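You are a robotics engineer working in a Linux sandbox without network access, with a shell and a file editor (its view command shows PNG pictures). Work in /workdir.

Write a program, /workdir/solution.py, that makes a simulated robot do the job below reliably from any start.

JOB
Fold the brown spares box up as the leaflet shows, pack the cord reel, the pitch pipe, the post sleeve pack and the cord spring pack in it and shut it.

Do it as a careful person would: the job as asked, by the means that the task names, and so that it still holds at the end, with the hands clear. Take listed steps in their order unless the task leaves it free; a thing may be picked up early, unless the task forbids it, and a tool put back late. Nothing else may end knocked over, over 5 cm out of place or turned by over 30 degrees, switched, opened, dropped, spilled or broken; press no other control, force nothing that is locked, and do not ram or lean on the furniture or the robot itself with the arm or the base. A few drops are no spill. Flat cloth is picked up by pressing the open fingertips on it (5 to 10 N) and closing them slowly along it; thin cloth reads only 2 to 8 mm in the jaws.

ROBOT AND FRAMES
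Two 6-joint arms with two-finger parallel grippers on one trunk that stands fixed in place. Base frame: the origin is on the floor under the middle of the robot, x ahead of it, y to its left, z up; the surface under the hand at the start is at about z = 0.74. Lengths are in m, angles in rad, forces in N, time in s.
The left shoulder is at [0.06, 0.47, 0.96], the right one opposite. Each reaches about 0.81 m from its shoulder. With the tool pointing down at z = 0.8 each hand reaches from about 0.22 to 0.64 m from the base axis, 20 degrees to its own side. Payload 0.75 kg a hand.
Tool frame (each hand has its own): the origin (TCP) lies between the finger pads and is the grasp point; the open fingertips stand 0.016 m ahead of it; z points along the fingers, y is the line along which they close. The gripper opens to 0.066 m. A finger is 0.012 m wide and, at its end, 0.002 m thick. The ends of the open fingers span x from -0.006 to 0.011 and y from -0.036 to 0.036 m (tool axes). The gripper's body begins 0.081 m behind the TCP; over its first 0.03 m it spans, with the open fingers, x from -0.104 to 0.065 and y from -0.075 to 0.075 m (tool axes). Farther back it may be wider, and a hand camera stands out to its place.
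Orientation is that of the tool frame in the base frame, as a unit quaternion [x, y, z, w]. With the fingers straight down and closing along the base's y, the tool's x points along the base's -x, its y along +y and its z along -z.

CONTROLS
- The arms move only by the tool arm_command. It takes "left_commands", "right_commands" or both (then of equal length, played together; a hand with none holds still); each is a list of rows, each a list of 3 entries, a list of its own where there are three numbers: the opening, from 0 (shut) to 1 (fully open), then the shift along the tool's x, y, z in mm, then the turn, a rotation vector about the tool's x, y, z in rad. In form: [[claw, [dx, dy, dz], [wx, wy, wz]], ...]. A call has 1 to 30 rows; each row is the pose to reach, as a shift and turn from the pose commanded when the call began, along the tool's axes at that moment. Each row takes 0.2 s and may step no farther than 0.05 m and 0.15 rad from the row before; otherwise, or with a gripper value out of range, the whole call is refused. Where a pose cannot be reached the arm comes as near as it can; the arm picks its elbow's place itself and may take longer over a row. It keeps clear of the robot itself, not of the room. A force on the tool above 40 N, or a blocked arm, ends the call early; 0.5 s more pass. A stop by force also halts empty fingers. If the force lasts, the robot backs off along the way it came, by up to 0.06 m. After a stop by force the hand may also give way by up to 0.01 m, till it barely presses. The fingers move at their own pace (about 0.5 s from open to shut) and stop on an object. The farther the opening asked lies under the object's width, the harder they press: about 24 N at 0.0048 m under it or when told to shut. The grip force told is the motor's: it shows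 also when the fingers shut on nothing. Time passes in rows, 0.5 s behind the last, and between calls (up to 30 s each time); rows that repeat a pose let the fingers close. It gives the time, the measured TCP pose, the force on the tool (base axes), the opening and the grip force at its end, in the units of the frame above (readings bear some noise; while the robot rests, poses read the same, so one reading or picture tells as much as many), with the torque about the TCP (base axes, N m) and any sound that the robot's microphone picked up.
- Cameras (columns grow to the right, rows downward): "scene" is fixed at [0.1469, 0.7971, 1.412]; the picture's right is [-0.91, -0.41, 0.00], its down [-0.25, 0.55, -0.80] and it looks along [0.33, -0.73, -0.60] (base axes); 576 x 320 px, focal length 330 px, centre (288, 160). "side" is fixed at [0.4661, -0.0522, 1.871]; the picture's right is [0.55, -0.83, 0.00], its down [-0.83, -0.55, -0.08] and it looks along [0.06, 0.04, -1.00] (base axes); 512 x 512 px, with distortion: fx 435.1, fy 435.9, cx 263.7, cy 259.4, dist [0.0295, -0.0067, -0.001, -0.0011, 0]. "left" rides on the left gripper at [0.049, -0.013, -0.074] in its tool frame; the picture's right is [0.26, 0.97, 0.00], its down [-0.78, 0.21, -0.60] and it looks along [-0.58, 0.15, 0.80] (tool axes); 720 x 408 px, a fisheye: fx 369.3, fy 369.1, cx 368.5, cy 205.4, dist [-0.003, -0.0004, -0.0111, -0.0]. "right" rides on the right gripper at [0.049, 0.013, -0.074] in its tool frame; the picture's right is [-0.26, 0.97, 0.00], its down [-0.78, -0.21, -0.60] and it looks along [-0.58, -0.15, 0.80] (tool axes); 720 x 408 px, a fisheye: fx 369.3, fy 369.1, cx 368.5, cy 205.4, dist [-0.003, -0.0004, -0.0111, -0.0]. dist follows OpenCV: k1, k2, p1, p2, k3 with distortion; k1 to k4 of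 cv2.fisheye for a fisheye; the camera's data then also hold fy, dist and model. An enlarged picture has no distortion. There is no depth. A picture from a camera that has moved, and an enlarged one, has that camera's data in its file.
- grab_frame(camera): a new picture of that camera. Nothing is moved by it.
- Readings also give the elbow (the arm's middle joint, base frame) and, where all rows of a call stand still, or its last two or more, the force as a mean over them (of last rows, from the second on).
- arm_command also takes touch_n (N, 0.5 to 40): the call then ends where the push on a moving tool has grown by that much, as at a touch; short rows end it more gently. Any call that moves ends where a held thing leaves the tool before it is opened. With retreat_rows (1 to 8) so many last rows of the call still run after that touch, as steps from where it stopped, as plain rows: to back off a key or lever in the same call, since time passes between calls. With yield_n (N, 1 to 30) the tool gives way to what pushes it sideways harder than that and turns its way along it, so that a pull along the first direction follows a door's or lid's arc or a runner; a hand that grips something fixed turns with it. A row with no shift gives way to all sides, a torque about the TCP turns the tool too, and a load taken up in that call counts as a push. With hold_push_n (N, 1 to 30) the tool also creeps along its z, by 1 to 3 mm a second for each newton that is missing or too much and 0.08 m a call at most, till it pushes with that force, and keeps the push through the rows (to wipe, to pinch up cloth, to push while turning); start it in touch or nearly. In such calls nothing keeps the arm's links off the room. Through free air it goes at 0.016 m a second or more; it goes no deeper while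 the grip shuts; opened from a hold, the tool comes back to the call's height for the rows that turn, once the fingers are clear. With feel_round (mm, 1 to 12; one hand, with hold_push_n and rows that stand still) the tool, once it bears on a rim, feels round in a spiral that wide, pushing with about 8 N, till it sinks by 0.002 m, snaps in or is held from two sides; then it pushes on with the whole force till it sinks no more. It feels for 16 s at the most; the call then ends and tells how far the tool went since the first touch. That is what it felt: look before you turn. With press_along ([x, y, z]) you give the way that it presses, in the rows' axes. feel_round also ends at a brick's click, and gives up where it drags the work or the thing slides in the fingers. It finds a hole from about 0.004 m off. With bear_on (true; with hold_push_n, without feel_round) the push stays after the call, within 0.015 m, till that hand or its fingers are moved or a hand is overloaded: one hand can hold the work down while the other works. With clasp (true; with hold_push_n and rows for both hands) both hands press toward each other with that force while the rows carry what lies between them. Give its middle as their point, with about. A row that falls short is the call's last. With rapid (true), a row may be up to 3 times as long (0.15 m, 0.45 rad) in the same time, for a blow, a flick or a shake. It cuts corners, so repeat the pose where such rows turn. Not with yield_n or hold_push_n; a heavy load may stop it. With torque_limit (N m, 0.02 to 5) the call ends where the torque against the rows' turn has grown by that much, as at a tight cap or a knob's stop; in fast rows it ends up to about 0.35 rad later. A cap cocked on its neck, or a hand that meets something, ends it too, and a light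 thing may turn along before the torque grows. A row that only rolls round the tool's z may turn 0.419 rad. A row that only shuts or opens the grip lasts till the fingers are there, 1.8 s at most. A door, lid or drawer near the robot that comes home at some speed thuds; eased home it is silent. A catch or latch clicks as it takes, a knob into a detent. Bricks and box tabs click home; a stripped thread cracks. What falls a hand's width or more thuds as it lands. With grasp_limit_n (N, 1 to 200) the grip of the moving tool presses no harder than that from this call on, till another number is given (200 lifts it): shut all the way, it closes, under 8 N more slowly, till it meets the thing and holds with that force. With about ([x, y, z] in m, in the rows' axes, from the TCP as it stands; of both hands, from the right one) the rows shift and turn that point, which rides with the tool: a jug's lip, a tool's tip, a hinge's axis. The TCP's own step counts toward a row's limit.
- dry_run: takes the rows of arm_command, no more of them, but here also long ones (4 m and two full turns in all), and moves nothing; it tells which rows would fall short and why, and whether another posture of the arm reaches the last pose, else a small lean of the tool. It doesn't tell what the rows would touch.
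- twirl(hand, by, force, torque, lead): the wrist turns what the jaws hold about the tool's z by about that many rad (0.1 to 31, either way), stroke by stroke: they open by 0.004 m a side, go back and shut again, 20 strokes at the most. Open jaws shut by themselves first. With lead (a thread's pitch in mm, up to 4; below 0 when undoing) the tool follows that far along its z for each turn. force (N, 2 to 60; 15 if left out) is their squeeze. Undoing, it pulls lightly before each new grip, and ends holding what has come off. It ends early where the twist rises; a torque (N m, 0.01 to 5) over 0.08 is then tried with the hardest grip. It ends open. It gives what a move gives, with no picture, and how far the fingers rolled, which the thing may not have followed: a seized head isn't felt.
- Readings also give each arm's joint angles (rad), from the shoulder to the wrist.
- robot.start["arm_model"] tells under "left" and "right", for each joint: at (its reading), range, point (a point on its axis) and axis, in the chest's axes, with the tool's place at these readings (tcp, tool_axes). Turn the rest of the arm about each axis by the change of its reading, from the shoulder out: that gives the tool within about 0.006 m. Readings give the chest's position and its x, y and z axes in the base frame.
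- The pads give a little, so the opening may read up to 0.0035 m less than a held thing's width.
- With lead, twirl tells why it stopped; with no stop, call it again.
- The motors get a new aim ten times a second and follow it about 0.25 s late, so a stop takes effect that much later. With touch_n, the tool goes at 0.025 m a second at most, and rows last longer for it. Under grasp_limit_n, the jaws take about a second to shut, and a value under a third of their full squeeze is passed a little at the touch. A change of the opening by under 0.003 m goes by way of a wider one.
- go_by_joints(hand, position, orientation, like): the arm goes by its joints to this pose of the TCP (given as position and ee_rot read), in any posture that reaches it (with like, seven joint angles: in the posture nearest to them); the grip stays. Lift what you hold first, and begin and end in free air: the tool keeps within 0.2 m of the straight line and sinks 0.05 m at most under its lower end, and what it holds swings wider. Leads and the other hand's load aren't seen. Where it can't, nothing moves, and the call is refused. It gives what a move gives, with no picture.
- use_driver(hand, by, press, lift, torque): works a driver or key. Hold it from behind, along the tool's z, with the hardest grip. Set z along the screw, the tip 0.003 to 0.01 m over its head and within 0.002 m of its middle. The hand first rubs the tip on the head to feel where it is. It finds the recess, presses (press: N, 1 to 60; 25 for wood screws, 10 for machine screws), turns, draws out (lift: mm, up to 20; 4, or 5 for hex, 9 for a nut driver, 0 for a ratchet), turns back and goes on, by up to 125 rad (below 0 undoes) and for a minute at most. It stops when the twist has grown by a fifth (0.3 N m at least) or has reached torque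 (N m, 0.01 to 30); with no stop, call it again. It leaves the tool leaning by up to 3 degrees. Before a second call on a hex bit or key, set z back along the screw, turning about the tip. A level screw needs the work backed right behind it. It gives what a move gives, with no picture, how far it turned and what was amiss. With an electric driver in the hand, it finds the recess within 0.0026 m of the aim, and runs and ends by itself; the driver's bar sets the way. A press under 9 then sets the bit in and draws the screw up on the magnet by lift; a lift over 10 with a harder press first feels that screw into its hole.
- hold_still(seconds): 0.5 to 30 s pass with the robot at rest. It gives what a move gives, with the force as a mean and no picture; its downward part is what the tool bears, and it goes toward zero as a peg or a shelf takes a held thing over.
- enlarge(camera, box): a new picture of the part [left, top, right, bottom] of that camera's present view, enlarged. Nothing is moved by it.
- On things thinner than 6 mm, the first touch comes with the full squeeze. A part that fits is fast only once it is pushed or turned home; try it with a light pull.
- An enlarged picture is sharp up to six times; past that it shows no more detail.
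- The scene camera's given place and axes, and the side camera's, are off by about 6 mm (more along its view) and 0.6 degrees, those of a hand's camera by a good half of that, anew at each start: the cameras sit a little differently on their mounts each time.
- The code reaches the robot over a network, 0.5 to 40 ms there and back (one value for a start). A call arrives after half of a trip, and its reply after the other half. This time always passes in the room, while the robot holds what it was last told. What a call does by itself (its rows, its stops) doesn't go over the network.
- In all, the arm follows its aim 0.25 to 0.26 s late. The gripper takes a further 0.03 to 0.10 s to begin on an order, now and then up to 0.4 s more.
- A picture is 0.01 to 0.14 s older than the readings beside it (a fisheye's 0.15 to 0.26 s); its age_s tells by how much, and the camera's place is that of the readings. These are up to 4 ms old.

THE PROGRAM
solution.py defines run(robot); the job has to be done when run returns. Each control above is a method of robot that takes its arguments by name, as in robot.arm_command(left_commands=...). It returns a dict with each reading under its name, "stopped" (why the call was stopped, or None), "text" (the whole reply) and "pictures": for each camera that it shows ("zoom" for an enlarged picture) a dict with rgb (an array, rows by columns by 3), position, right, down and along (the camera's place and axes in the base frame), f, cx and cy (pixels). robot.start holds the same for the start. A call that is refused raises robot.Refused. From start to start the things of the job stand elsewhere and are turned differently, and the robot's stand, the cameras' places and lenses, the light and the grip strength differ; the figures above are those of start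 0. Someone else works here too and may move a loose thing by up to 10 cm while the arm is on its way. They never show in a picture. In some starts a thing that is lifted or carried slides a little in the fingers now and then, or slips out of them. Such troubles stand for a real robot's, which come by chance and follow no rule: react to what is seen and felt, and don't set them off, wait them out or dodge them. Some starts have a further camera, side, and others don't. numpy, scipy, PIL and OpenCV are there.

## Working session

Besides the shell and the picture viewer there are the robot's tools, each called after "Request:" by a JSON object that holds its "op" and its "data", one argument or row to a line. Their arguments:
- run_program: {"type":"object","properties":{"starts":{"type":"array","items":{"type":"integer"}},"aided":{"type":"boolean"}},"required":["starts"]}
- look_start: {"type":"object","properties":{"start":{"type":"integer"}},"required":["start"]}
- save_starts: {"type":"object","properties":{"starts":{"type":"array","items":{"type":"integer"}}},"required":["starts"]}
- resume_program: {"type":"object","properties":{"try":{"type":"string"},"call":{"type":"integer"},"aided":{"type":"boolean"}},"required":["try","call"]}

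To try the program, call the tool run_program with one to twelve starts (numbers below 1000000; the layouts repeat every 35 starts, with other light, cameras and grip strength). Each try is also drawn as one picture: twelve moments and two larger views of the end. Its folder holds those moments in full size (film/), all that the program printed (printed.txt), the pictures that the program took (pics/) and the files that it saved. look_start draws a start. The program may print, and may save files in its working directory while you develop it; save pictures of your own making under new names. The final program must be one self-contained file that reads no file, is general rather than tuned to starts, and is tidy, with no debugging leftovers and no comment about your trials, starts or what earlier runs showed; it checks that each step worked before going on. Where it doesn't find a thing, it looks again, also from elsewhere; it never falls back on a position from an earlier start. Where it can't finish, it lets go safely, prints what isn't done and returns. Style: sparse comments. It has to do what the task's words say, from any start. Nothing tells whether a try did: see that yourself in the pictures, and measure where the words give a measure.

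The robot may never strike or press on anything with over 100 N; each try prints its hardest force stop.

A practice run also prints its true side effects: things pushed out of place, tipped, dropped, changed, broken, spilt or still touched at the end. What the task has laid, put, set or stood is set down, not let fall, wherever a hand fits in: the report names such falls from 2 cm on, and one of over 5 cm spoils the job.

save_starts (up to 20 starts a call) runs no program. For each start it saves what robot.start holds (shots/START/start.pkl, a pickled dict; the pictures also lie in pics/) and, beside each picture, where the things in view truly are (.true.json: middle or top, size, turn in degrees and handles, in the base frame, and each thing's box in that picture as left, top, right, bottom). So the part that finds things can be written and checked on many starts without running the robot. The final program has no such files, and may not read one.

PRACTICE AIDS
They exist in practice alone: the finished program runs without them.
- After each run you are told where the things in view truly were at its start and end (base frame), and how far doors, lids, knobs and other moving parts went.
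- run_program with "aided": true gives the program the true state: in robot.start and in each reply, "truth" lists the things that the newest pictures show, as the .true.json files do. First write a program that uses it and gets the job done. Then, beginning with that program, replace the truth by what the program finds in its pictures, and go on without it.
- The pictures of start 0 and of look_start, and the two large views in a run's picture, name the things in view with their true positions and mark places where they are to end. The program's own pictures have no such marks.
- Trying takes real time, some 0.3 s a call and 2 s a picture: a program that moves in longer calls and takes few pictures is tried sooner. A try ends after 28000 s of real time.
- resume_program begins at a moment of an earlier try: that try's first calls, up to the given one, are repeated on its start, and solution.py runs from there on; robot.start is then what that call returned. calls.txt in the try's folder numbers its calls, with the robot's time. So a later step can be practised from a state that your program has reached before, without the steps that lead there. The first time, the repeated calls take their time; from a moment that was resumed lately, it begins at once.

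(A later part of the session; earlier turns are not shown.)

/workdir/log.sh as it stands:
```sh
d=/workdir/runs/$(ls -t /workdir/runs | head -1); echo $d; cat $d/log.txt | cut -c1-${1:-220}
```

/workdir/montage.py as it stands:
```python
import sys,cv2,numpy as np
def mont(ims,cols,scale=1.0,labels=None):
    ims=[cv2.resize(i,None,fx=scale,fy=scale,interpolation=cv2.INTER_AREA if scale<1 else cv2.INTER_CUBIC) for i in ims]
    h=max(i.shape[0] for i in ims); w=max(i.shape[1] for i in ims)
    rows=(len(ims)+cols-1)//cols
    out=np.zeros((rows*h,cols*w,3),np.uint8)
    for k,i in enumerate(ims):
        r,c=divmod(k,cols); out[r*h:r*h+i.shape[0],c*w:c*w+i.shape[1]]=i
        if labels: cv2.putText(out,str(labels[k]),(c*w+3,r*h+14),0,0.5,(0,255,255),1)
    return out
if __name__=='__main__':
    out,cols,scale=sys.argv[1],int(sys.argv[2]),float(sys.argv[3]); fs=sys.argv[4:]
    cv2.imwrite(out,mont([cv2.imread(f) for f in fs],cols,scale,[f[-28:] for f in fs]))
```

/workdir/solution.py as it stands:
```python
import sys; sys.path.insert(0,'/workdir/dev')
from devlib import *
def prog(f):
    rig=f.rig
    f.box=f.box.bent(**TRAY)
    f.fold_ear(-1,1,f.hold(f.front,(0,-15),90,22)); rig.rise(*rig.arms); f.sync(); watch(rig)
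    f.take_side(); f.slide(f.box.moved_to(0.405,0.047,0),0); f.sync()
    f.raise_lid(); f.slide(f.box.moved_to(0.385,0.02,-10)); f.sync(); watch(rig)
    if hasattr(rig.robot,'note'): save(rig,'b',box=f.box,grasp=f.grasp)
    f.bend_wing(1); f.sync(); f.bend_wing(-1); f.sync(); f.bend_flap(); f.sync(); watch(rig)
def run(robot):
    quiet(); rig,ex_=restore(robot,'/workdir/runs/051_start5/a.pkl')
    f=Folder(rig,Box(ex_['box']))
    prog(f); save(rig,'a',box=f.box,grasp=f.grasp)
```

```bash
cd /workdir && cat src/c_view.py dev/devlib.py; cat /tmp/k2.py
```

```text
# ---------------------------------------------------------------- cameras

class View:
    def __init__(self, picture, arm, name):
        self.name, self.arm, self.data = name, arm, picture
        self.rgb = picture['rgb']
        u, _, vt = np.linalg.svd(np.column_stack([picture['right'], picture['down'], picture['along']]))
        self.told = A(picture['position'], float), u @ vt
        self.mount_error = np.zeros(6)
        if arm is not None:
            self.motors, self.load = arm.motors.copy(), arm.load(arm.motors)
            p, R = arm.chain(self.motors)[:2]
            self.mount = R.T @ (self.told[0] - p), R.T @ self.told[1]
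        self.place(None)
        image = cv2.GaussianBlur(self.rgb.astype(np.float32), (0, 0), 0.6)
        self.red, self.bright = image[..., 0], image.max(2)
        self.warm = np.log((image[..., 0] + 3) / (image[..., 1] + 3))

    def pose_with(self, errors):
        if self.arm is None:
            errors = self.mount_error if errors is None else errors
            return self.told[0] + errors[:3], rot(errors[3:]) @ self.told[1]
        errors = self.arm.errors if errors is None else errors
        p, R = self.arm.chain(self.motors + self.arm.offset(self.motors, errors, self.load))[:2]
        return p + R @ (self.mount[0] + errors[10:13]), R @ rot(errors[13:16]) @ self.mount[1]

    def place(self, errors):
        self.p, self.R = self.pose_with(errors)

    def project(self, points, pose=None):
        p, R = (self.p, self.R) if pose is None else pose
        v = (points - p) @ R
        x, y, z = v[..., 0], v[..., 1], v[..., 2]
        d, model = self.data, self.data.get('model')
        if model == 'fisheye':
            r = np.hypot(x, y) + 1e-12
            t = np.minimum(np.arctan2(r, z), 1.35)
            k = d['dist']
            scale = t * (1 + t ** 2 * (k[0] + t ** 2 * (k[1] + t ** 2 * (k[2] + t ** 2 * k[3])))) / r
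            x, y = x * scale, y * scale
        else:
            z = np.maximum(z, 1e-3)
            x, y = np.clip(x / z, -3, 3), np.clip(y / z, -3, 3)
            if model == 'radial':
                k1, k2, p1, p2, k3 = d['dist']
                r2 = np.minimum(x * x + y * y, 2.5)
                scale = 1 + r2 * (k1 + r2 * (k2 + r2 * k3))
                x, y = (x * scale + 2 * p1 * x * y + p2 * (r2 + 2 * x * x),
                        y * scale + p1 * (r2 + 2 * y * y) + 2 * p2 * x * y)
        return np.stack([d['f'] * x + d['cx'], d.get('fy', d['f']) * y + d['cy']], -1)

    @staticmethod
    def sample(image, uv):
        return map_coordinates(image, [uv[..., 1], uv[..., 0]], order=1, cval=np.nan)


HALF_OUTLINE = [(0, -193.3), (35.8, -193.3), (37.9, -196.1), (68.8, -196.1), (70.8, -193.3), (90.7, -193.3),
                (93.6, -137.8), (97.8, -137.8), (99.7, -142.3), (135.4, -142.3), (145.3, -122.3), (145.3, -83.4),
                (147.3, -83.4), (147.3, 83.4), (145.3, 83.4), (145.3, 121.5), (135.4, 141.2), (99.7, 141.2),
                (96.2, 137.8), (92, 138.5), (92.3, 144), (100.1, 145.2), (109, 151.2), (117.2, 160.5),
                (126.1, 173.9), (134.5, 190.6), (134.5, 276.5), (92, 293.3), (92, 300.3), (86.6, 300.3),
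                (75, 342.5), (0, 342.5)]
OUTLINE = A(HALF_OUTLINE + [(-x, y) for x, y in HALF_OUTLINE[::-1]]) * MM


def outline_samples(step=0.006):
    points, normals = [], []
    for a, b in zip(OUTLINE[:-1], OUTLINE[1:]):
        length = np.linalg.norm(b - a)
        n = int(length / step + 0.5) if length > 0.009 else 0
        for k in range(n):
            points.append([*(a + (b - a) * (k + 0.5) / n), CARD])
            normals.append([(b - a)[1] / length, -(b - a)[0] / length, 0])
    return A(points), A(normals)


def placed(pose, points):
    """Box axes to base frame; pose is x, y and yaw."""
    return np.asarray(points) @ rot_z(pose[2]).T + [pose[0], pose[1], TABLE]


def find_outline(view, points, normals, reach):
    """Searches across the expected outline for the step from card to table."""
    uv = view.project(points)
    along = view.project(points + np.cross(Z, normals) * MM) - uv
    n = along[:, ::-1] * [1, -1] / (np.linalg.norm(along, axis=1)[:, None] + 1e-9)
    n *= np.sign(np.sum(n * (view.project(points + normals * MM) - uv), 1))[:, None]
    s = np.arange(-reach - 8, reach + 8.1, 0.5)
    line = uv[:, None] + n[:, None] * s[None, :, None]
    warm, bright, red = (view.sample(image, line) for image in (view.warm, view.bright, view.red))
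    k = np.arange(16, len(s) - 16)
    likely = (warm[:, k - 6] > 0.05) & (warm[:, k + 14] < warm[:, k - 6] - 0.25) & (warm[:, k + 14] < -0.05)
    likely &= (bright[:, k - 6] > 60) & (bright[:, k + 14] > 0.3 * bright[:, k - 6])
    score = np.nan_to_num(red[:, k - 2] - red[:, k + 2])
    best = (score * likely).argmax(1)
    i = np.flatnonzero(((score * likely).max(1) > 12) & (best > 0) & (best < len(k) - 1))
    a, b, c = (score[i, best[i] + d] for d in (-1, 0, 1))
    shift = s[k][best[i]] + np.clip(0.25 * (a - c) / (a - 2 * b + c - 1e-9), -0.5, 0.5)
    return i, uv[i] + n[i] * shift[:, None], n[i]


def gauss_newton(residuals, x, spread, scale, rounds=4):
    """Robust fit; spread is the standard deviation of a zero-mean prior on x."""
    for _ in range(rounds):
        r = residuals(x)
        J = np.column_stack([(residuals(x + d) - r) / 1e-5 for d in np.eye(len(x)) * 1e-5])
        w = 1 / (1 + (r / scale) ** 2) / scale ** 2
        H = J.T @ (J * w[:, None]) + np.diag(1 / spread ** 2)
        x = x - np.linalg.solve(H, J.T @ (w * r) + x / spread ** 2)
    return x, H


ARM_SPREAD = A([0.015] * 3 + [0.03] * 3 + [0.002, 0.003, 0.005, 0.005] + [0.003] * 3 + [0.007] * 3)
MOUNT_SPREAD = A([0.008] * 3 + [0.01] * 3)


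def calibrate(rig, views, pose):
    """Fits the blank's place and the errors of joints and cameras to the outline in all views."""
    points, normals = outline_samples()
    names = sorted({v.name for v in views})
    by_hand = {v.name: v.arm is not None for v in views}
    spread = np.concatenate([[0.05, 0.05, 0.2]] + [ARM_SPREAD if by_hand[n] else MOUNT_SPREAD for n in names])
    ends = np.cumsum([3] + [16 if by_hand[n] else 6 for n in names])
    part = {n: slice(a, b) for n, a, b in zip(names, ends, ends[1:])}
    x = np.zeros(len(spread))
    for reach in (40, 30, 20, 12, 6, 4):
        at = pose + x[:3]
        found = []
        for v in views:
            v.place(x[part[v.name]])
            found.append(find_outline(v, placed(at, points), normals @ rot_z(at[2]).T,
                                      reach if v.arm else max(4, reach // 3)))

        def residuals(x):
            world = placed(pose + x[:3], points)
            return np.concatenate([np.sum((v.project(world[i], v.pose_with(x[part[v.name]])) - uv) * n, 1)
                                   for v, (i, uv, n) in zip(views, found)])
        x = gauss_newton(residuals, x, spread, max(1.0, reach / 5), 2)[0]
    for arm in rig.arms:
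        if arm.name in part:
            arm.errors = x[part[arm.name]].copy()
            arm.aim_q = arm.aim_q + arm.offset(arm.aim_q)
            arm.aim = arm.tip(arm.aim_q)
    rig.mount_errors = {n: x[part[n]] for n in names if not by_hand[n]}
    for v in views:
        v.place(x[part[v.name]])
    return pose + x[:3], np.median(np.abs(residuals(x))), [len(f[0]) for f in found]


import glob,sys,pickle,time,os
exec(''.join(open(f).read() for f in sorted(glob.glob('/workdir/src/*.py'))))
np.set_printoptions(precision=4,suppress=True,linewidth=170)
class Spy:
    """wraps the robot: counts calls, keeps the truth"""
    def __init__(s,robot,n=0): s.r=robot; s.start=robot.start; s.Refused=robot.Refused; s.n=n; s.truth={}; s.fresh=set(); s.note(robot.start)
    def note(s,r):
        if r.get('truth'): s.fresh=set()
        for t in r.get('truth') or []:
            k=t['name'].replace('brown spares box ',''); s.truth[k]=t; s.fresh.add(k)
        for l in r.get('text','').split('\n'):
            if not(l.startswith(('left','right','clock','chest','taken','stops so far')) and 'short' not in l or 'times; it has' in l): print('   >>',s.n,l[:250])
        if 'clock' in r: s.clock=r['clock']
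    def __getattr__(s,name):
        def f(**k):
            s.n+=1; r=getattr(s.r,name)(**k); s.note(r); return r
        return f
SHORT={'right side':'RS','left side':'LS','right front ear':'RFE','left front ear':'LFE','right back ear':'RBE','left back ear':'LBE','front wall':'FW','wall top':'WT','inner wall':'IW','back wall':'BW','lid':'LID','lid flap':'FL','right lid wing':'RW','left lid wing':'LW'}
def true_pose(rig):
    T=rig.robot.truth; t=T['brown spares box']; yaw=rad(t['yaw'])
    ks=[k for k in('lid flap','lid','back wall','front wall') if k in rig.robot.fresh and abs(T[k]['pivot'][2]-0.7415)<0.002]
    if ks:
        k=ks[0]; d=(A(T[k]['pivot'])-t['centre'])*(-1 if k=='front wall' else 1); y2=np.arctan2(d[1],d[0])-np.pi/2
        if abs(wrap(y2-yaw))<rad(0.8): yaw+=np.clip(wrap(y2-yaw),-rad(0.5),rad(0.5))
    return A([*t['centre'][:2],yaw])
def state(rig,tag='',cam='scene'):
    if cam: rig.call('grab_frame',camera=cam)
    T=rig.robot.truth
    if not T: return
    t=T['brown spares box']
    print(f'[{rig.robot.n}] {tag} |',' '.join(f"{s}={T[k]['now']:.1f}" for k,s in SHORT.items() if k in rig.robot.fresh and (abs(T[k]["now"])>=0.5 or k.endswith("side"))),'| box',t['centre'],t['yaw'],t['tilt'])
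def show(rig,a,tag='',box=None):
    p,R=a.pose; e=p-a.aim[0]; o=p*1000; F=a.felt
    if box is not None: B=rot_z(box[2]); o=(p-[box[0],box[1],TABLE])@B*1000; e=e@B; F=F@B
    print(f'  {tag} {a.name} p',o.round(1),'err',(e*1000).round(1),'deg',np.degrees(log_rot(R@a.aim[1].T)).round(1),'F',F.round(0),'w %.1f'%(a.width*1000))
def save(rig,name,**extra):
    r=rig.robot; rig.robot=None; rp=getattr(rig,'reply',None); rig.reply=None
    pickle.dump((rig,r.n,r.truth,extra),open(name+'.pkl','wb')); rig.robot=r; rig.reply=rp; print('saved',name,'at call',r.n)
def restore(robot,path):
    rig,n,truth,extra=pickle.load(open(path,'rb')); rig.robot=Spy(robot,n); rig.__dict__.setdefault('clicks',0); rig.robot.truth={**truth,**rig.robot.truth}; return rig,extra
def quiet(): sys.stdout=open('log.txt','w',buffering=1)
def zoom(rig,p,size=0.3,cam='side'):
    d=rig.cams[cam]; v=View(d,None,cam); uv=v.project(A(p)); r=size/2*d['f']/np.linalg.norm(A(p)-v.p)
    h,w=d['rgb'].shape[:2]
    return rig.look(cam,[int(max(0,uv[0]-r)),int(max(0,uv[1]-r)),int(min(w,uv[0]+r)),int(min(h,uv[1]+r))])
def quick_cal(rig,pose):
    views=[]
    for dx,dy,z,head,lean,roll in((0.33,0.16,0.95,0,0,0),(0.30,0.17,0.88,-40,25,20),(0.42,0.20,0.92,-90,5,0),(0.45,0.2,0.86,-100,30,-25),(0.40,0.17,0.93,-30,10,100),(0.36,0.15,0.84,-30,0,-20)):
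        rig.move({a:[Goal(A([dx,dy*a.side+pose[1]*0.3,z]),leaning(head*a.side,lean,roll*a.side),1)] for a in rig.arms},wait=2)
        views+=[rig.look(a.name) for a in rig.arms]
    views+=[rig.look(c) for c in rig.cams]
    t=time.time(); out=calibrate(rig,views,pose); print('cal',out,pose,time.time()-t)
    for a in rig.arms: print((a.errors*1000).round(1))
    return out[0]
def begin(robot):
    quiet(); rig=Rig(Spy(robot)); rig.cams={c:p for c,p in robot.start['pictures'].items() if c in('scene','side')}
    return rig
def _note(self,tag,arm,cam='side',pic=False,shape=None):
    box=self.box; p=box.local(arm.pose[0]); e=p-box.local(arm.aim[0])
    print(f'  {tag}: p',p.round(1),'err',e.round(1),'F',(box.local(box.at(0,0)+arm.felt*MM)).round(0),'w %.1f N %.0f'%(arm.width*1000,arm.squeeze),end=' ')
    if pic: zoom(self.rig,arm.pose[0],0.3,'scene')
    state(self.rig,'',cam)
Folder.note=_note
def _sync(self,cam='side'):
    state(self.rig,'sync',cam); self.box=Box(true_pose(self.rig),self.box.mirror,{**self.box.angles,**true_angles(self.rig,self.box.mirror)})
Folder.sync=_sync

def _grid(x,y,z,step=14):
    ax=[np.linspace(a,b,max(2,int(np.ceil((b-a)/step))+1)) for a,b in(x,y,z)]
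    P=np.stack(np.meshgrid(*ax,indexing='ij'),-1); m=np.ones(P.shape[:3],bool); m[1:-1,1:-1,1:-1]=False
    return P[m]*MM
BODY=np.vstack([_grid((-25,22),(-75,75),(-130,-97)),_grid((-107,-55),(-22,22),(-145,-105)),_grid((-55,-25),(-15,15),(-150,-120)),_grid((27,62),(-30,30),(-125,-88)),_grid((-28,25),(-30,30),(-235,-130),20)])
def hand_cloud(arm,q,grip):
    p,R=arm.tip(q); o=grip*33; F=[]
    for d in(0,12,25,40,55,75,97):
        w=6+min(d,60)*0.3; t=2+min(d,75)*0.38
        for s in(-1,1):
            for x in(-w,0,w):
                F+=[(x,s*(o+d*0.08),-d),(x,s*(o+t),-d)]
    P=np.vstack([A(F)*MM,BODY])@R.T+p
    pts=arm.chain(q)[2]; e,w=pts[2],pts[3]; ax=unit(w-e); u=unit(cross(ax,Z)); v=cross(ax,u)
    fore=A([e+(w-e)*s+0.035*(u*np.cos(a)+v*np.sin(a)) for s in np.linspace(0,1.08,12) for a in np.arange(6)*np.pi/3])
    return np.vstack([P,fore])
from scipy.spatial import cKDTree
_play=Rig.play
def _watched(self,rows,**k):
    w=self.__dict__.setdefault('watch',{})
    for i in range(len(next(iter(rows.values())))):
        C={a:hand_cloud(a,rows[a][i][4],rows[a][i][2]) if a in rows else hand_cloud(a,a.aim_q,a.grip) for a in self.arms}
        d=cKDTree(C[self.left]).query(C[self.right],distance_upper_bound=0.1)[0].min()
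        P=np.vstack(list(C.values()))
        plat=np.hypot(np.maximum(P[:,0]-0.18,0),np.maximum(P[:,2]-0.833,0)).min()
        foot=(P[:,0]-(P[:,2]-TABLE)*0.45)[np.abs(P[:,1])<0.4].max(initial=0)
        low=min(c[84:,2].min() for c in C.values())-TABLE
        for key,val in(('hands',d),('plat',plat),('-foot',-foot),('body z',low),('elbow',min(rows[a][i][4][2] for a in rows)/1e3*100),('q4',min(rows[a][i][4][4] for a in rows)/10)):
            w[key]=min(w.get(key,9),val)
    return _play(self,rows,**k)
if 'WATCH' not in os.environ or os.environ['WATCH']=='1': Rig.play=_watched
def watch(rig,tag=''):
    print('  watch',tag,{k:round(float(v)*1000) for k,v in rig.__dict__.get('watch',{}).items()}); rig.watch={}
class Fake:
    Refused=RuntimeError
    def __init__(s):
        s.arms={n:Arm(n) for n in('left','right')}; s.cmd={}; s.g={}; s.truth={}; s.n=0; s.t=0
        for n,a in s.arms.items():
            R=leaning(-30*a.side,0); s.cmd[n]=(A([0.33,0.25*a.side,0.9]),R); s.g[n]=1
        s.start=s.reply()
    def reply(s):
        r={'stopped':None,'text':''}
        for n,a in s.arms.items():
            p,R=s.cmd[n]; q=a.solve(p+R@TIP,R)
            if q is None: q=s.__dict__[n]
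            s.__dict__[n]=q; j=np.insert(q*a.signs,2,0)
            r.update({n+'_position':p,n+'_ee_rot':Rotation.from_matrix(R).as_quat(),n+'_joint angles':j,n+'_grip_width':s.g[n]*0.066,n+'_contact_force':[0,0,0]})
        return r
    def arm_command(s,**k):
        s.n+=1
        for n in s.arms:
            if n+'_commands' in k:
                rows=k[n+'_commands']; g,d,w=rows[-1]; p,R=s.cmd[n]; s.cmd[n]=(p+R@A(d)*MM,R@rot(w)); s.g[n]=g
        s.t+=0.5+0.2*len(rows)
        return s.reply()
    def hold_still(s,seconds): s.t+=seconds; return s.reply()
def fake(x=0.39,y=0.10,turn=0):
    rig=Rig(Fake()); rig.settle=lambda *a,**k:None
    f=Folder(rig,Box([0,0,np.pi]).moved_to(x,y,turn)); f.note=lambda *a,**k:None; f.sync=lambda *a,**k:None
    return rig,f
def closeup(rig,cam,p,px=60):
    v=rig.look(cam) if cam not in rig.__dict__.setdefault('_v',{}) else rig._v[cam]
    rig._v[cam]=v; arm=v.arm
    v.motors,v.load=arm.motors.copy(),arm.load(arm.motors); v.place(None)
    u,w=v.project(A(p)); return rig.look(cam,[int(max(0,u-px)),int(max(0,w-px*0.6)),int(min(720,u+px)),int(min(408,w+px*0.6))])

def true_angles(rig,mirror,fresh=False):
    out={}
    for k,t in rig.robot.truth.items():
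        if k in SHORT and (not fresh or k in rig.robot.fresh):
            n=k.replace('lid wing','wing').replace('lid flap','flap').replace('right','far' if mirror>0 else 'near').replace('left','near' if mirror>0 else 'far').replace(' ','_')
            out[n]=t['now']
    return out
def box_cloud(box,step=6):
    P={}
    for n,(_,_,_,o) in PANELS.items():
        o=A(o,np.float32); g=np.stack(np.meshgrid(np.arange(o[:,0].min(),o[:,0].max()+step,step),np.arange(o[:,1].min(),o[:,1].max()+step,step)),-1).reshape(-1,2)
        g=A([q for q in g if cv2.pointPolygonTest(o,(float(q[0]),float(q[1])),True)>-1.5]); M,t=box.placing(n)
        P[n]=np.c_[g,np.full(len(g),1.5)]@M.T+t
    return P
def near_box(rig,box):
    P=box_cloud(box); out=[]
    for a in rig.arms:
        C=hand_cloud(a,a.aim_q,a.grip)[36:]; T=cKDTree(C)
        d,n=min((T.query(p)[0].min(),n) for n,p in P.items()); out.append(f'{a.name}:{n} {d*1000:.0f}')
    return ' '.join(out)
TRAY={**{f'{s}_{p}':90 for s in('far','near') for p in('side','front_ear','back_ear')},'front_wall':90,'wall_top':90,'inner_wall':90}
import sys; sys.path.insert(0,'/workdir/dev'); sys.path.insert(0,'/workdir')
import solution; from solution import *
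rig,f=fake(*eval(sys.argv[1]) if len(sys.argv)>1 else (0.415,0.047))
def note(tag,arm,*a,**k):
    w={k:round(float(v)*1000) for k,v in rig.__dict__.get('watch',{}).items()}; rig.watch={}
    print(f'{tag:10}',*[f'{k}={v}' for k,v in w.items()],'|',f.box.local(arm.aim[0]).round(0),'z',(f.box.local(f.box.at(0,0)+arm.aim[1][:,2]*MM)).round(2),'x',(f.box.local(f.box.at(0,0)+arm.aim[1][:,0]*MM)).round(1), 'q',arm.aim_q.round(1), near_box(rig,k['shape']) if 'shape' in k else '')
f.note=note
prog(f)
```

Request:
{"op": "resume_program", "data": {
  "try": "051_start5",
  "call": 249,
  "aided": true
}}

```text
start 5: the program ran to its end; ended at 429 s after 85 calls; force stops 0; side effects: spares box left side is still touched; picture: runs/052_start5/film.png
truly, at the start (base frame, m): brown spares box middle [0.419, 0.119, 0.741], turned -172.0 degrees; cord reel middle [0.348, 0.378, 0.751], turned 176.0 degrees; brown spares box inside top [0.419, 0.117, 0.743], turned -172.0 degrees; pitch pipe middle [0.539, 0.362, 0.749], turned -23.0 degrees; post sleeve pack middle [0.317, -0.304, 0.75], turned -81.0 degrees; cord spring pack middle [0.388, -0.306, 0.749], turned -107.0 degrees; brown spares box right lid wing middle [0.34, -0.117, 0.741], turned to 0.0 degrees (shut 90.0, open 0.0); brown spares box right back ear middle [0.314, -0.009, 0.741], turned to 0.0 degrees (shut 90.0, open 0.0); brown spares box lid middle [0.45, -0.098, 0.741], turned to 0.0 degrees (shut 90.0, open 0.0); brown spares box back wall middle [0.435, 0.008, 0.741], turned to -0.0 degrees (shut 90.0, open 0.0); brown spares box front wall middle [0.403, 0.23, 0.741], turned to -0.0 degrees (shut 90.0, open 0.0); brown spares box wall top middle [0.398, 0.259, 0.741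], turned to -0.0 degrees (shut 90.0, open 0.0); brown spares box right front ear middle [0.282, 0.213, 0.741], turned to -0.0 degrees (shut 90.0, open 0.0); brown spares box inner wall middle [0.394, 0.287, 0.741], turned to -0.0 degrees (shut 90.0, open 0.0); brown spares box lid flap middle [0.465, -0.199, 0.741], turned to 0.0 degrees (shut 90.0, open 0.0); brown spares box right side middle [0.298, 0.102, 0.741], turned to 0.0 degrees (shut 90.0, open 0.0)
truly, at the end (base frame, m): brown spares box middle [0.385, 0.021, 0.741], turned 169.0 degrees; cord reel middle [0.348, 0.378, 0.751], turned 176.0 degrees; brown spares box inside top [0.385, 0.019, 0.743], turned 169.0 degrees; pitch pipe middle [0.539, 0.362, 0.749], turned -23.0 degrees; post sleeve pack middle [0.302, -0.305, 0.75], turned -68.0 degrees; cord spring pack middle [0.391, -0.332, 0.749], turned -91.0 degrees; brown spares box left side middle [0.48, 0.003, 0.767], turned to 90.5 degrees (shut 90.0, open 0.0); brown spares box inner wall middle [0.4, 0.099, 0.767], turned to 85.4 degrees (shut 90.0, open 0.0); brown spares box wall top middle [0.401, 0.103, 0.792], turned to 93.8 degrees (shut 90.0, open 0.0); brown spares box front wall middle [0.401, 0.106, 0.767], turned to 89.5 degrees (shut 90.0, open 0.0); brown spares box lid flap middle [0.35, -0.172, 0.91], turned to 71.4 degrees (shut 90.0, open 0.0); brown spares box left back ear middle [0.437, -0.074, 0.767], turned to 88.1 degrees (shut 90.0, open 0.0); brown spares box right lid wing middle [0.252, -0.119, 0.832], turned to 47.8 degrees (shut 90.0, open 0.0); brown spares box lid middle [0.353, -0.15, 0.822], turned to 54.3 degrees (shut 90.0, open 0.0); brown spares box back wall middle [0.365, -0.089, 0.745], turned to 8.8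 degrees (shut 90.0, open 0.0); brown spares box right side middle [0.291, 0.038, 0.767], turned to 90.6 degrees (shut 90.0, open 0.0)
truly, parts that move: brown spares box right lid wing turns from 90 (shut) to 0 (open) degrees: 0 at the start, 0 to 96.7 on the way, 47.8 at the end; brown spares box right back ear turns from 90 (shut) to 0 (open) degrees: 0 at the start, -34.7 to 147.2 on the way, 85.4 at the end; brown spares box lid turns from 90 (shut) to 0 (open) degrees: 0 at the start, -0.1 to 105.7 on the way, 54.3 at the end; brown spares box back wall turns from 90 (shut) to 0 (open) degrees: -0 at the start, -0.6 to 37.3 on the way, 8.8 at the end; brown spares box front wall turns from 90 (shut) to 0 (open) degrees: -0 at the start, -0 to 90.6 on the way, 89.5 at the end; brown spares box wall top turns from 90 (shut) to 0 (open) degrees: -0 at the start, -0 to 94.1 on the way, 93.8 at the end; brown spares box right front ear turns from 90 (shut) to 0 (open) degrees: -0 at the start, -0 to -0 on the way, -0 at the end; brown spares box inner wall turns from 90 (shut) to 0 (open) degrees: -0 at the start, -0 to 99.7 on the way, 85.4 at the end
```

```bash
cd /workdir && ./log.sh; ls runs/052_start5/pics
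```

```text
/workdir/runs/052_start5
  105: p [-22.3  77.5  10.4] err [-0.8  1.2 -1.4] F [-5.  8.  4.] w 65.9 N 0 [254]  | RS=91.5 LS=90.4 LFE=89.6 RBE=84.5 LBE=88.2 FW=89.5 WT=93.9 IW=85.3 | box [0.439, 0.08, 0.741] 174.0 0
  back: p [-79.9 144.6  11.3] err [-0.4 -0.7 -0.5] F [ 5. -4. -5.] w 50.0 N 0 [256]  | RS=91.5 LS=90.4 LFE=89.6 RBE=44.8 FW=89.5 WT=93.9 IW=85.3 | box [0.439, 0.08, 0.741] 174.0 0
  pinch: p [-85.2  46.6  11.4] err [ 1.3 -0.7 -0.3] F [-2.  5.  3.] w 23.9 N 0 [259]  | RS=91.5 LS=90.4 LFE=89.6 RBE=147.2 LBE=88.2 FW=89.5 WT=93.9 IW=85.3 | box [0.44, 0.08, 0.741] 174.0 0
[263] sync | RS=91.5 LS=90.4 LFE=89.6 RBE=85.4 LBE=88.2 FW=89.5 WT=93.9 IW=85.3 | box [0.439, 0.08, 0.741] 174.0 0
  watch  {'hands': 41, 'plat': 46, '-foot': -476, 'body z': 27, 'elbow': 140, 'q4': 34}
  side taken: p [ 99.3 -20.4  32.9] err [ 1.3 -0.4  2.9] F [-10.  -3.   2.] w 2.0 N 23 [271]  | LS=90.4 LFE=89.6 RBE=85.4 LBE=88.2 FW=89.5 WT=93.9 IW=85.3 BW=-0.6 | box [0.443, 0.08, 0.745] 173.0 1
[273] sync | RS=91.5 LS=90.4 LFE=89.6 RBE=85.4 LBE=88.2 FW=89.5 WT=93.9 IW=85.3 | box [0.408, 0.048, 0.742] 179.0 0
  tipped: p [ 80.4 -20.4  82.9] err [ 1.4 -0.3  0.9] F [ 8.  5. -4.] w 2.0 N 23 [278]  | LS=90.4 LFE=89.6 LBE=88.2 FW=89.5 WT=93.9 IW=85.3 BW=2.3 | box [0.403, 0.048, 0.772] 179.0 15
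  under: p [ 38.1 306.   99.4] err [-1.9 -1.1 -2.8] F [-2.  4. -3.] w 0.0 N 18 [282]  | LS=90.4 LFE=89.6 LBE=88.2 FW=89.5 WT=93.8 IW=85.3 BW=14.8 LID=13.7 FL=2.7 | box [0.407, 0.051, 0.742] 179.0 0
  steep: p [ 38.5 145.  192.6] err [-1.5  1.3  0.6] F [-7.  6.  2.] w 0.0 N 18 [284]  | LS=90.4 LFE=89.6 LBE=88.2 FW=89.5 WT=93.8 IW=85.3 BW=37.3 LID=45.0 FL=1.5 | box [0.407, 0.051, 0.742] 179.0 0
  up: p [ 39.4  44.5 118.2] err [-0.6 -1.6 -1. ] F [-5.  6.  2.] w 0.0 N 18 [288]  | LS=90.4 LFE=89.6 LBE=88.2 FW=89.5 WT=93.8 IW=85.4 BW=26.2 LID=105.7 FL=1.2 | box [0.408, 0.05, 0.742] 179.0 0
  rest: p [ 37.2 318.2 186. ] err [-2.8 -2.1 -1.1] F [-2. -0. -5.] w 0.0 N 17 [291]  | RS=90.6 LS=90.4 LFE=89.6 RBE=85.4 LBE=88.2 FW=89.5 WT=93.8 IW=85.4 BW=12.6 FL=1.2 | box [0.408, 0.05, 0.741] 179.0 0
[293] sync | RS=90.6 LS=90.4 LFE=89.6 LBE=88.2 FW=89.5 WT=93.8 IW=85.4 BW=12.5 FL=1.2 | box [0.385, 0.022, 0.741] 170.0 0
  watch  {'hands': 81, 'plat': 101, '-foot': -583, 'body z': 36, 'elbow': 108, 'q4': 47}
saved b at call 293
  before: p [117.3 182.6 120.7] err [-1.7  0.3  1.1] F [ 3. -1.  3.] w 65.7 N 0 [296]  | LS=90.4 LFE=89.6 LBE=88.2 FW=89.5 WT=93.8 IW=85.4 BW=12.5 LID=53.7 FL=1.2 | box [0.385, 0.022, 0.741] 170.0 0
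  pinched: p [116.7 181.9 118.1] err [-2.3 -0.5 -1.4] F [ 2. -1.  3.] w 2.0 N 23 [298]  | LS=90.4 LFE=89.6 LBE=88.2 FW=89.5 WT=93.8 IW=85.4 BW=11.4 LID=54.2 FL=1.2 | box [0.385, 0.021, 0.741] 170.0 0
  bent: p [ 88.6 158.4 127.7] err [ 0.3  0.4 -2.4] F [ 8. -8. -1.] w 2.0 N 23 [301]  | LS=90.4 LFE=89.6 LBE=88.1 FW=89.5 WT=93.8 IW=85.4 BW=10.3 LID=55.7 FL=1.2 LW=95.6 | box [0.385, 0.021, 0.741] 170.0 0
  free: p [114.9 185.5 193.9] err [-2.6 -0.5 -4.9] F [-1.  1. -4.] w 26.0 N 0 [305]  | LS=90.4 LFE=89.6 LBE=88.1 FW=89.5 WT=93.8 IW=85.4 BW=11.0 LID=54.1 FL=1.1 LW=47.6 | box [0.385, 0.021, 0.741] 170.0 0
[306] sync | LS=90.4 LFE=89.6 LBE=88.1 FW=89.5 WT=93.8 IW=85.4 BW=11.0 LID=54.1 FL=1.1 LW=47.6 | box [0.385, 0.021, 0.741] 170.0 0
  before: p [-120.2  186.2  119.1] err [-1.2  0.8  2.2] F [-2.  6.  1.] w 65.9 N 0 [310]  | LS=90.4 LFE=89.6 RBE=85.4 LBE=88.1 FW=89.5 WT=93.8 IW=85.4 LID=53.0 FL=1.1 RW=0.9 | box [0.385, 0.021, 0.741] 170.0 0
  pinched: p [-119.2  183.9  119.5] err [-0.2 -1.5  2.5] F [-1.  4.  3.] w 2.0 N 23 [312]  | LS=90.4 LFE=89.6 RBE=85.4 LBE=88.1 FW=89.5 WT=93.8 IW=85.4 LID=54.3 FL=1.1 RW=0.8 | box [0.385, 0.021, 0.742] 170.0 0
  bent: p [-90.4 161.3 127.7] err [-2.1 -0.1 -0.5] F [-5.  9.  1.] w 2.0 N 23 [315]  | LS=90.4 LFE=89.6 RBE=85.4 LBE=88.1 FW=89.5 WT=93.8 IW=85.4 LID=55.9 FL=1.1 RW=96.7 | box [0.385, 0.021, 0.741] 170.0 0
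  free: p [-119.3  192.   196.4] err [-1.8  0.9  0.3] F [ 0.  2. -6.] w 26.0 N 0 [319]  | LS=90.4 LFE=89.6 LBE=88.1 FW=89.5 WT=93.8 IW=85.4 BW=12.0 LID=53.2 FL=1.1 RW=47.8 | box [0.385, 0.021, 0.741] 170.0 0
[320] sync | LS=90.4 LFE=89.6 LBE=88.1 FW=89.5 WT=93.8 IW=85.4 BW=12.0 LID=53.2 FL=1.1 RW=47.8 | box [0.385, 0.021, 0.741] 170.0 0
  before: p [-40.  210.3 178.8] err [-0.  -0.7  4.5] F [-1. -0.  4.] w 65.9 N 0 [323]  | LS=90.4 LFE=89.6 LBE=88.1 FW=89.5 WT=93.8 IW=85.4 BW=12.0 LID=53.2 FL=1.1 RW=47.8 | box [0.385, 0.021, 0.741] 170.0 0
  pinched: p [-39.  210.3 177.2] err [ 1.  -0.7  3. ] F [-1.  1.  3.] w 2.0 N 23 [325]  | LS=90.4 LFE=89.6 LBE=88.1 FW=89.5 WT=93.8 IW=85.4 BW=12.1 LID=53.3 RW=47.8 | box [0.385, 0.021, 0.741] 170.0 0
  bent: p [-39.4 251.  102.2] err [ 0.6 -1.4  1.6] F [-0.  9.  4.] w 2.0 N 23 [329]  | LS=90.5 LFE=89.6 LBE=88.1 FW=89.5 WT=93.8 IW=85.4 LID=35.5 FL=125.9 RW=47.8 LW=47.5 | box [0.385, 0.021, 0.741] 170.0 0
  free: p [-70.8 142.9 218.5] err [-0.  -2.3 -0.7] F [-2. 13. -2.] w 26.0 N 0 [333]  | LS=90.5 LFE=89.6 LBE=88.1 FW=89.5 WT=93.8 IW=85.4 BW=8.8 LID=54.3 FL=71.4 RW=47.8 | box [0.385, 0.021, 0.741] 169.0 0
[334] sync | LS=90.5 LFE=89.6 LBE=88.1 FW=89.5 WT=93.8 IW=85.4 BW=8.8 LID=54.3 FL=71.4 RW=47.8 | box [0.385, 0.021, 0.741] 169.0 0
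  watch  {'hands': 9000, 'plat': 31, '-foot': -531, 'body z': 36, 'elbow': 98, 'q4': 34}
saved a at call 334
296_side.json
296_side.png
301_side.json
301_side.png
304_side.json
304_side.png
307_side.json
307_side.png
311_side.json
311_side.png
320_side.json
320_side.png
322_side.json
322_side.png
326_zoom.json
326_zoom.png
327_side.json
327_side.png
331_zoom.json
331_zoom.png
332_side.json
332_side.png
334_side.json
334_side.png
337_zoom.json
337_zoom.png
338_side.json
338_side.png
340_zoom.json
340_zoom.png
341_side.json
341_side.png
343_side.json
343_side.png
346_side.json
346_side.png
348_side.json
348_side.png
351_zoom.json
351_zoom.png
352_side.json
352_side.png
356_side.json
356_side.png
357_side.json
357_side.png
361_side.json
361_side.png
363_side.json
363_side.png
365_zoom.json
365_zoom.png
366_side.json
366_side.png
371_side.json
371_side.png
372_side.json
372_side.png
375_side.json
375_side.png
377_side.json
377_side.png
380_zoom.json
380_zoom.png
381_side.json
381_side.png
386_side.json
386_side.png
387_side.json
387_side.png
```

View /workdir/runs/052_start5/film.png

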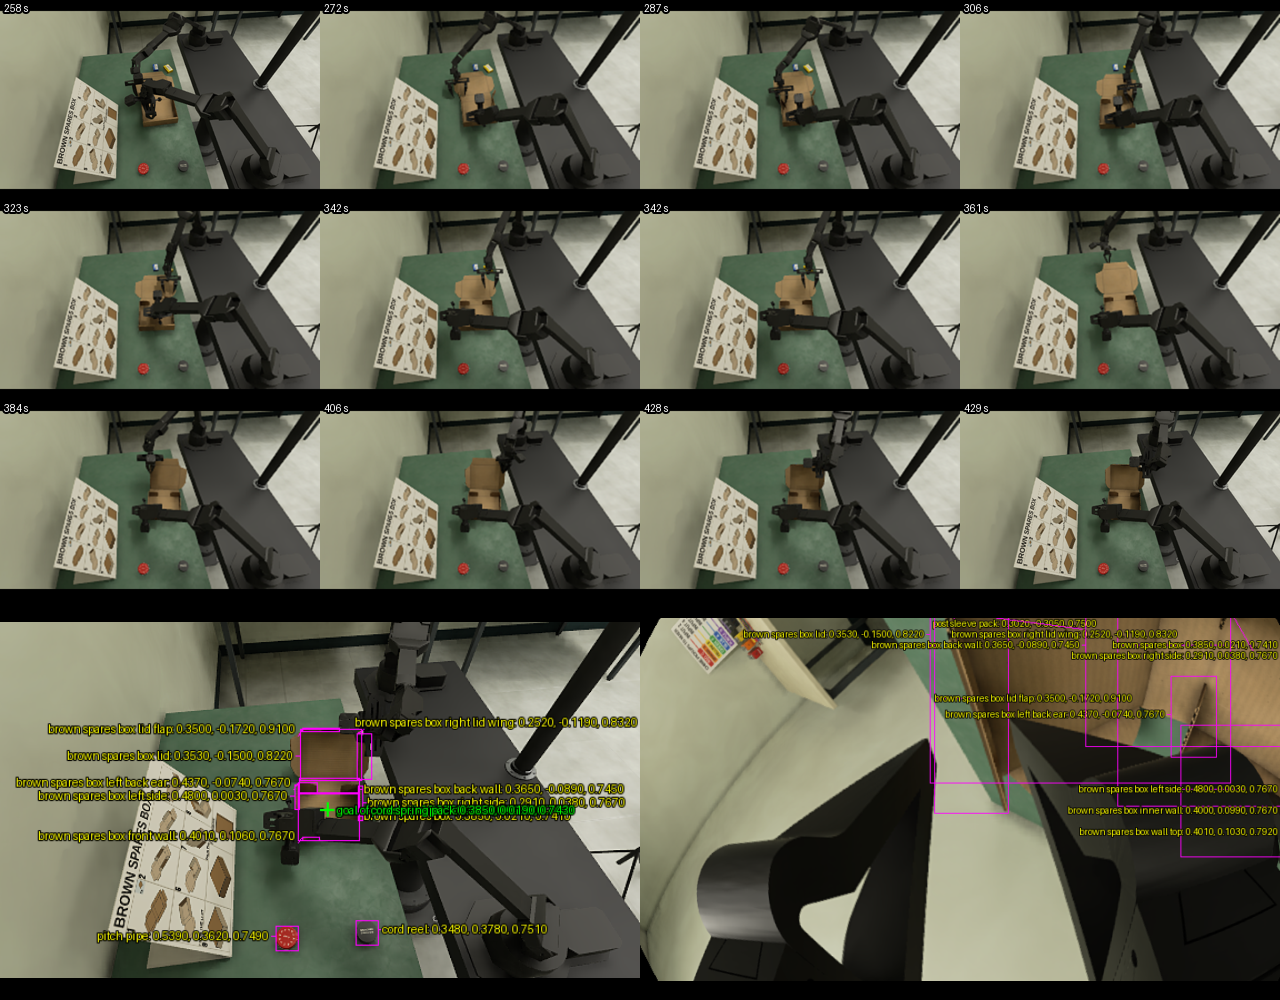

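```bash
cd /workdir; ls v | head -80
```

```text
cal.pkl
m.png
m2.png
o.png
p.png
```

```bash
cd /workdir
ls runs/001*/pics | head -30; ls runs | head -5
```

```text
003_start5
004_start5
005_start5
006_start5
007_start5ls: cannot access 'runs/001*/pics': No such file or directory
```

```bash
cd /workdir && ls runs/003_start5/pics runs/004_start5/pics pics start0/pics | head -60
```

```text
pics:

runs/003_start5/pics:
000_left.json
000_left.png
000_right.json
000_right.png
000_scene.json
000_scene.png
000_side.json
000_side.png
001_zoom.json
001_zoom.png
002_zoom.json
002_zoom.png
003_zoom.json
003_zoom.png
004_zoom.json
004_zoom.png
005_zoom.json
005_zoom.png
006_zoom.json
006_zoom.png
007_zoom.json
007_zoom.png
008_zoom.json
008_zoom.png
009_zoom.json
009_zoom.png
010_zoom.json
010_zoom.png
011_zoom.json
011_zoom.png
012_zoom.json
012_zoom.png
013_zoom.json
013_zoom.png

runs/004_start5/pics:
000_left.json
000_left.png
000_right.json
000_right.png
000_scene.json
000_scene.png
000_side.json
000_side.png
002_side.json
002_side.png
003_zoom.json
003_zoom.png
004_zoom.json
004_zoom.png
005_zoom.json
005_zoom.png
006_zoom.json
006_zoom.png
007_zoom.json
007_zoom.png
008_zoom.json
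```

```bash
cd /workdir && python3 montage.py v/m.png 4 0.5 runs/003_start5/pics/0*_zoom.png && python3 -c "
from PIL import Image; print(Image.open('/workdir/v/m.png').size)"
```

```text
(1024, 1024)
```

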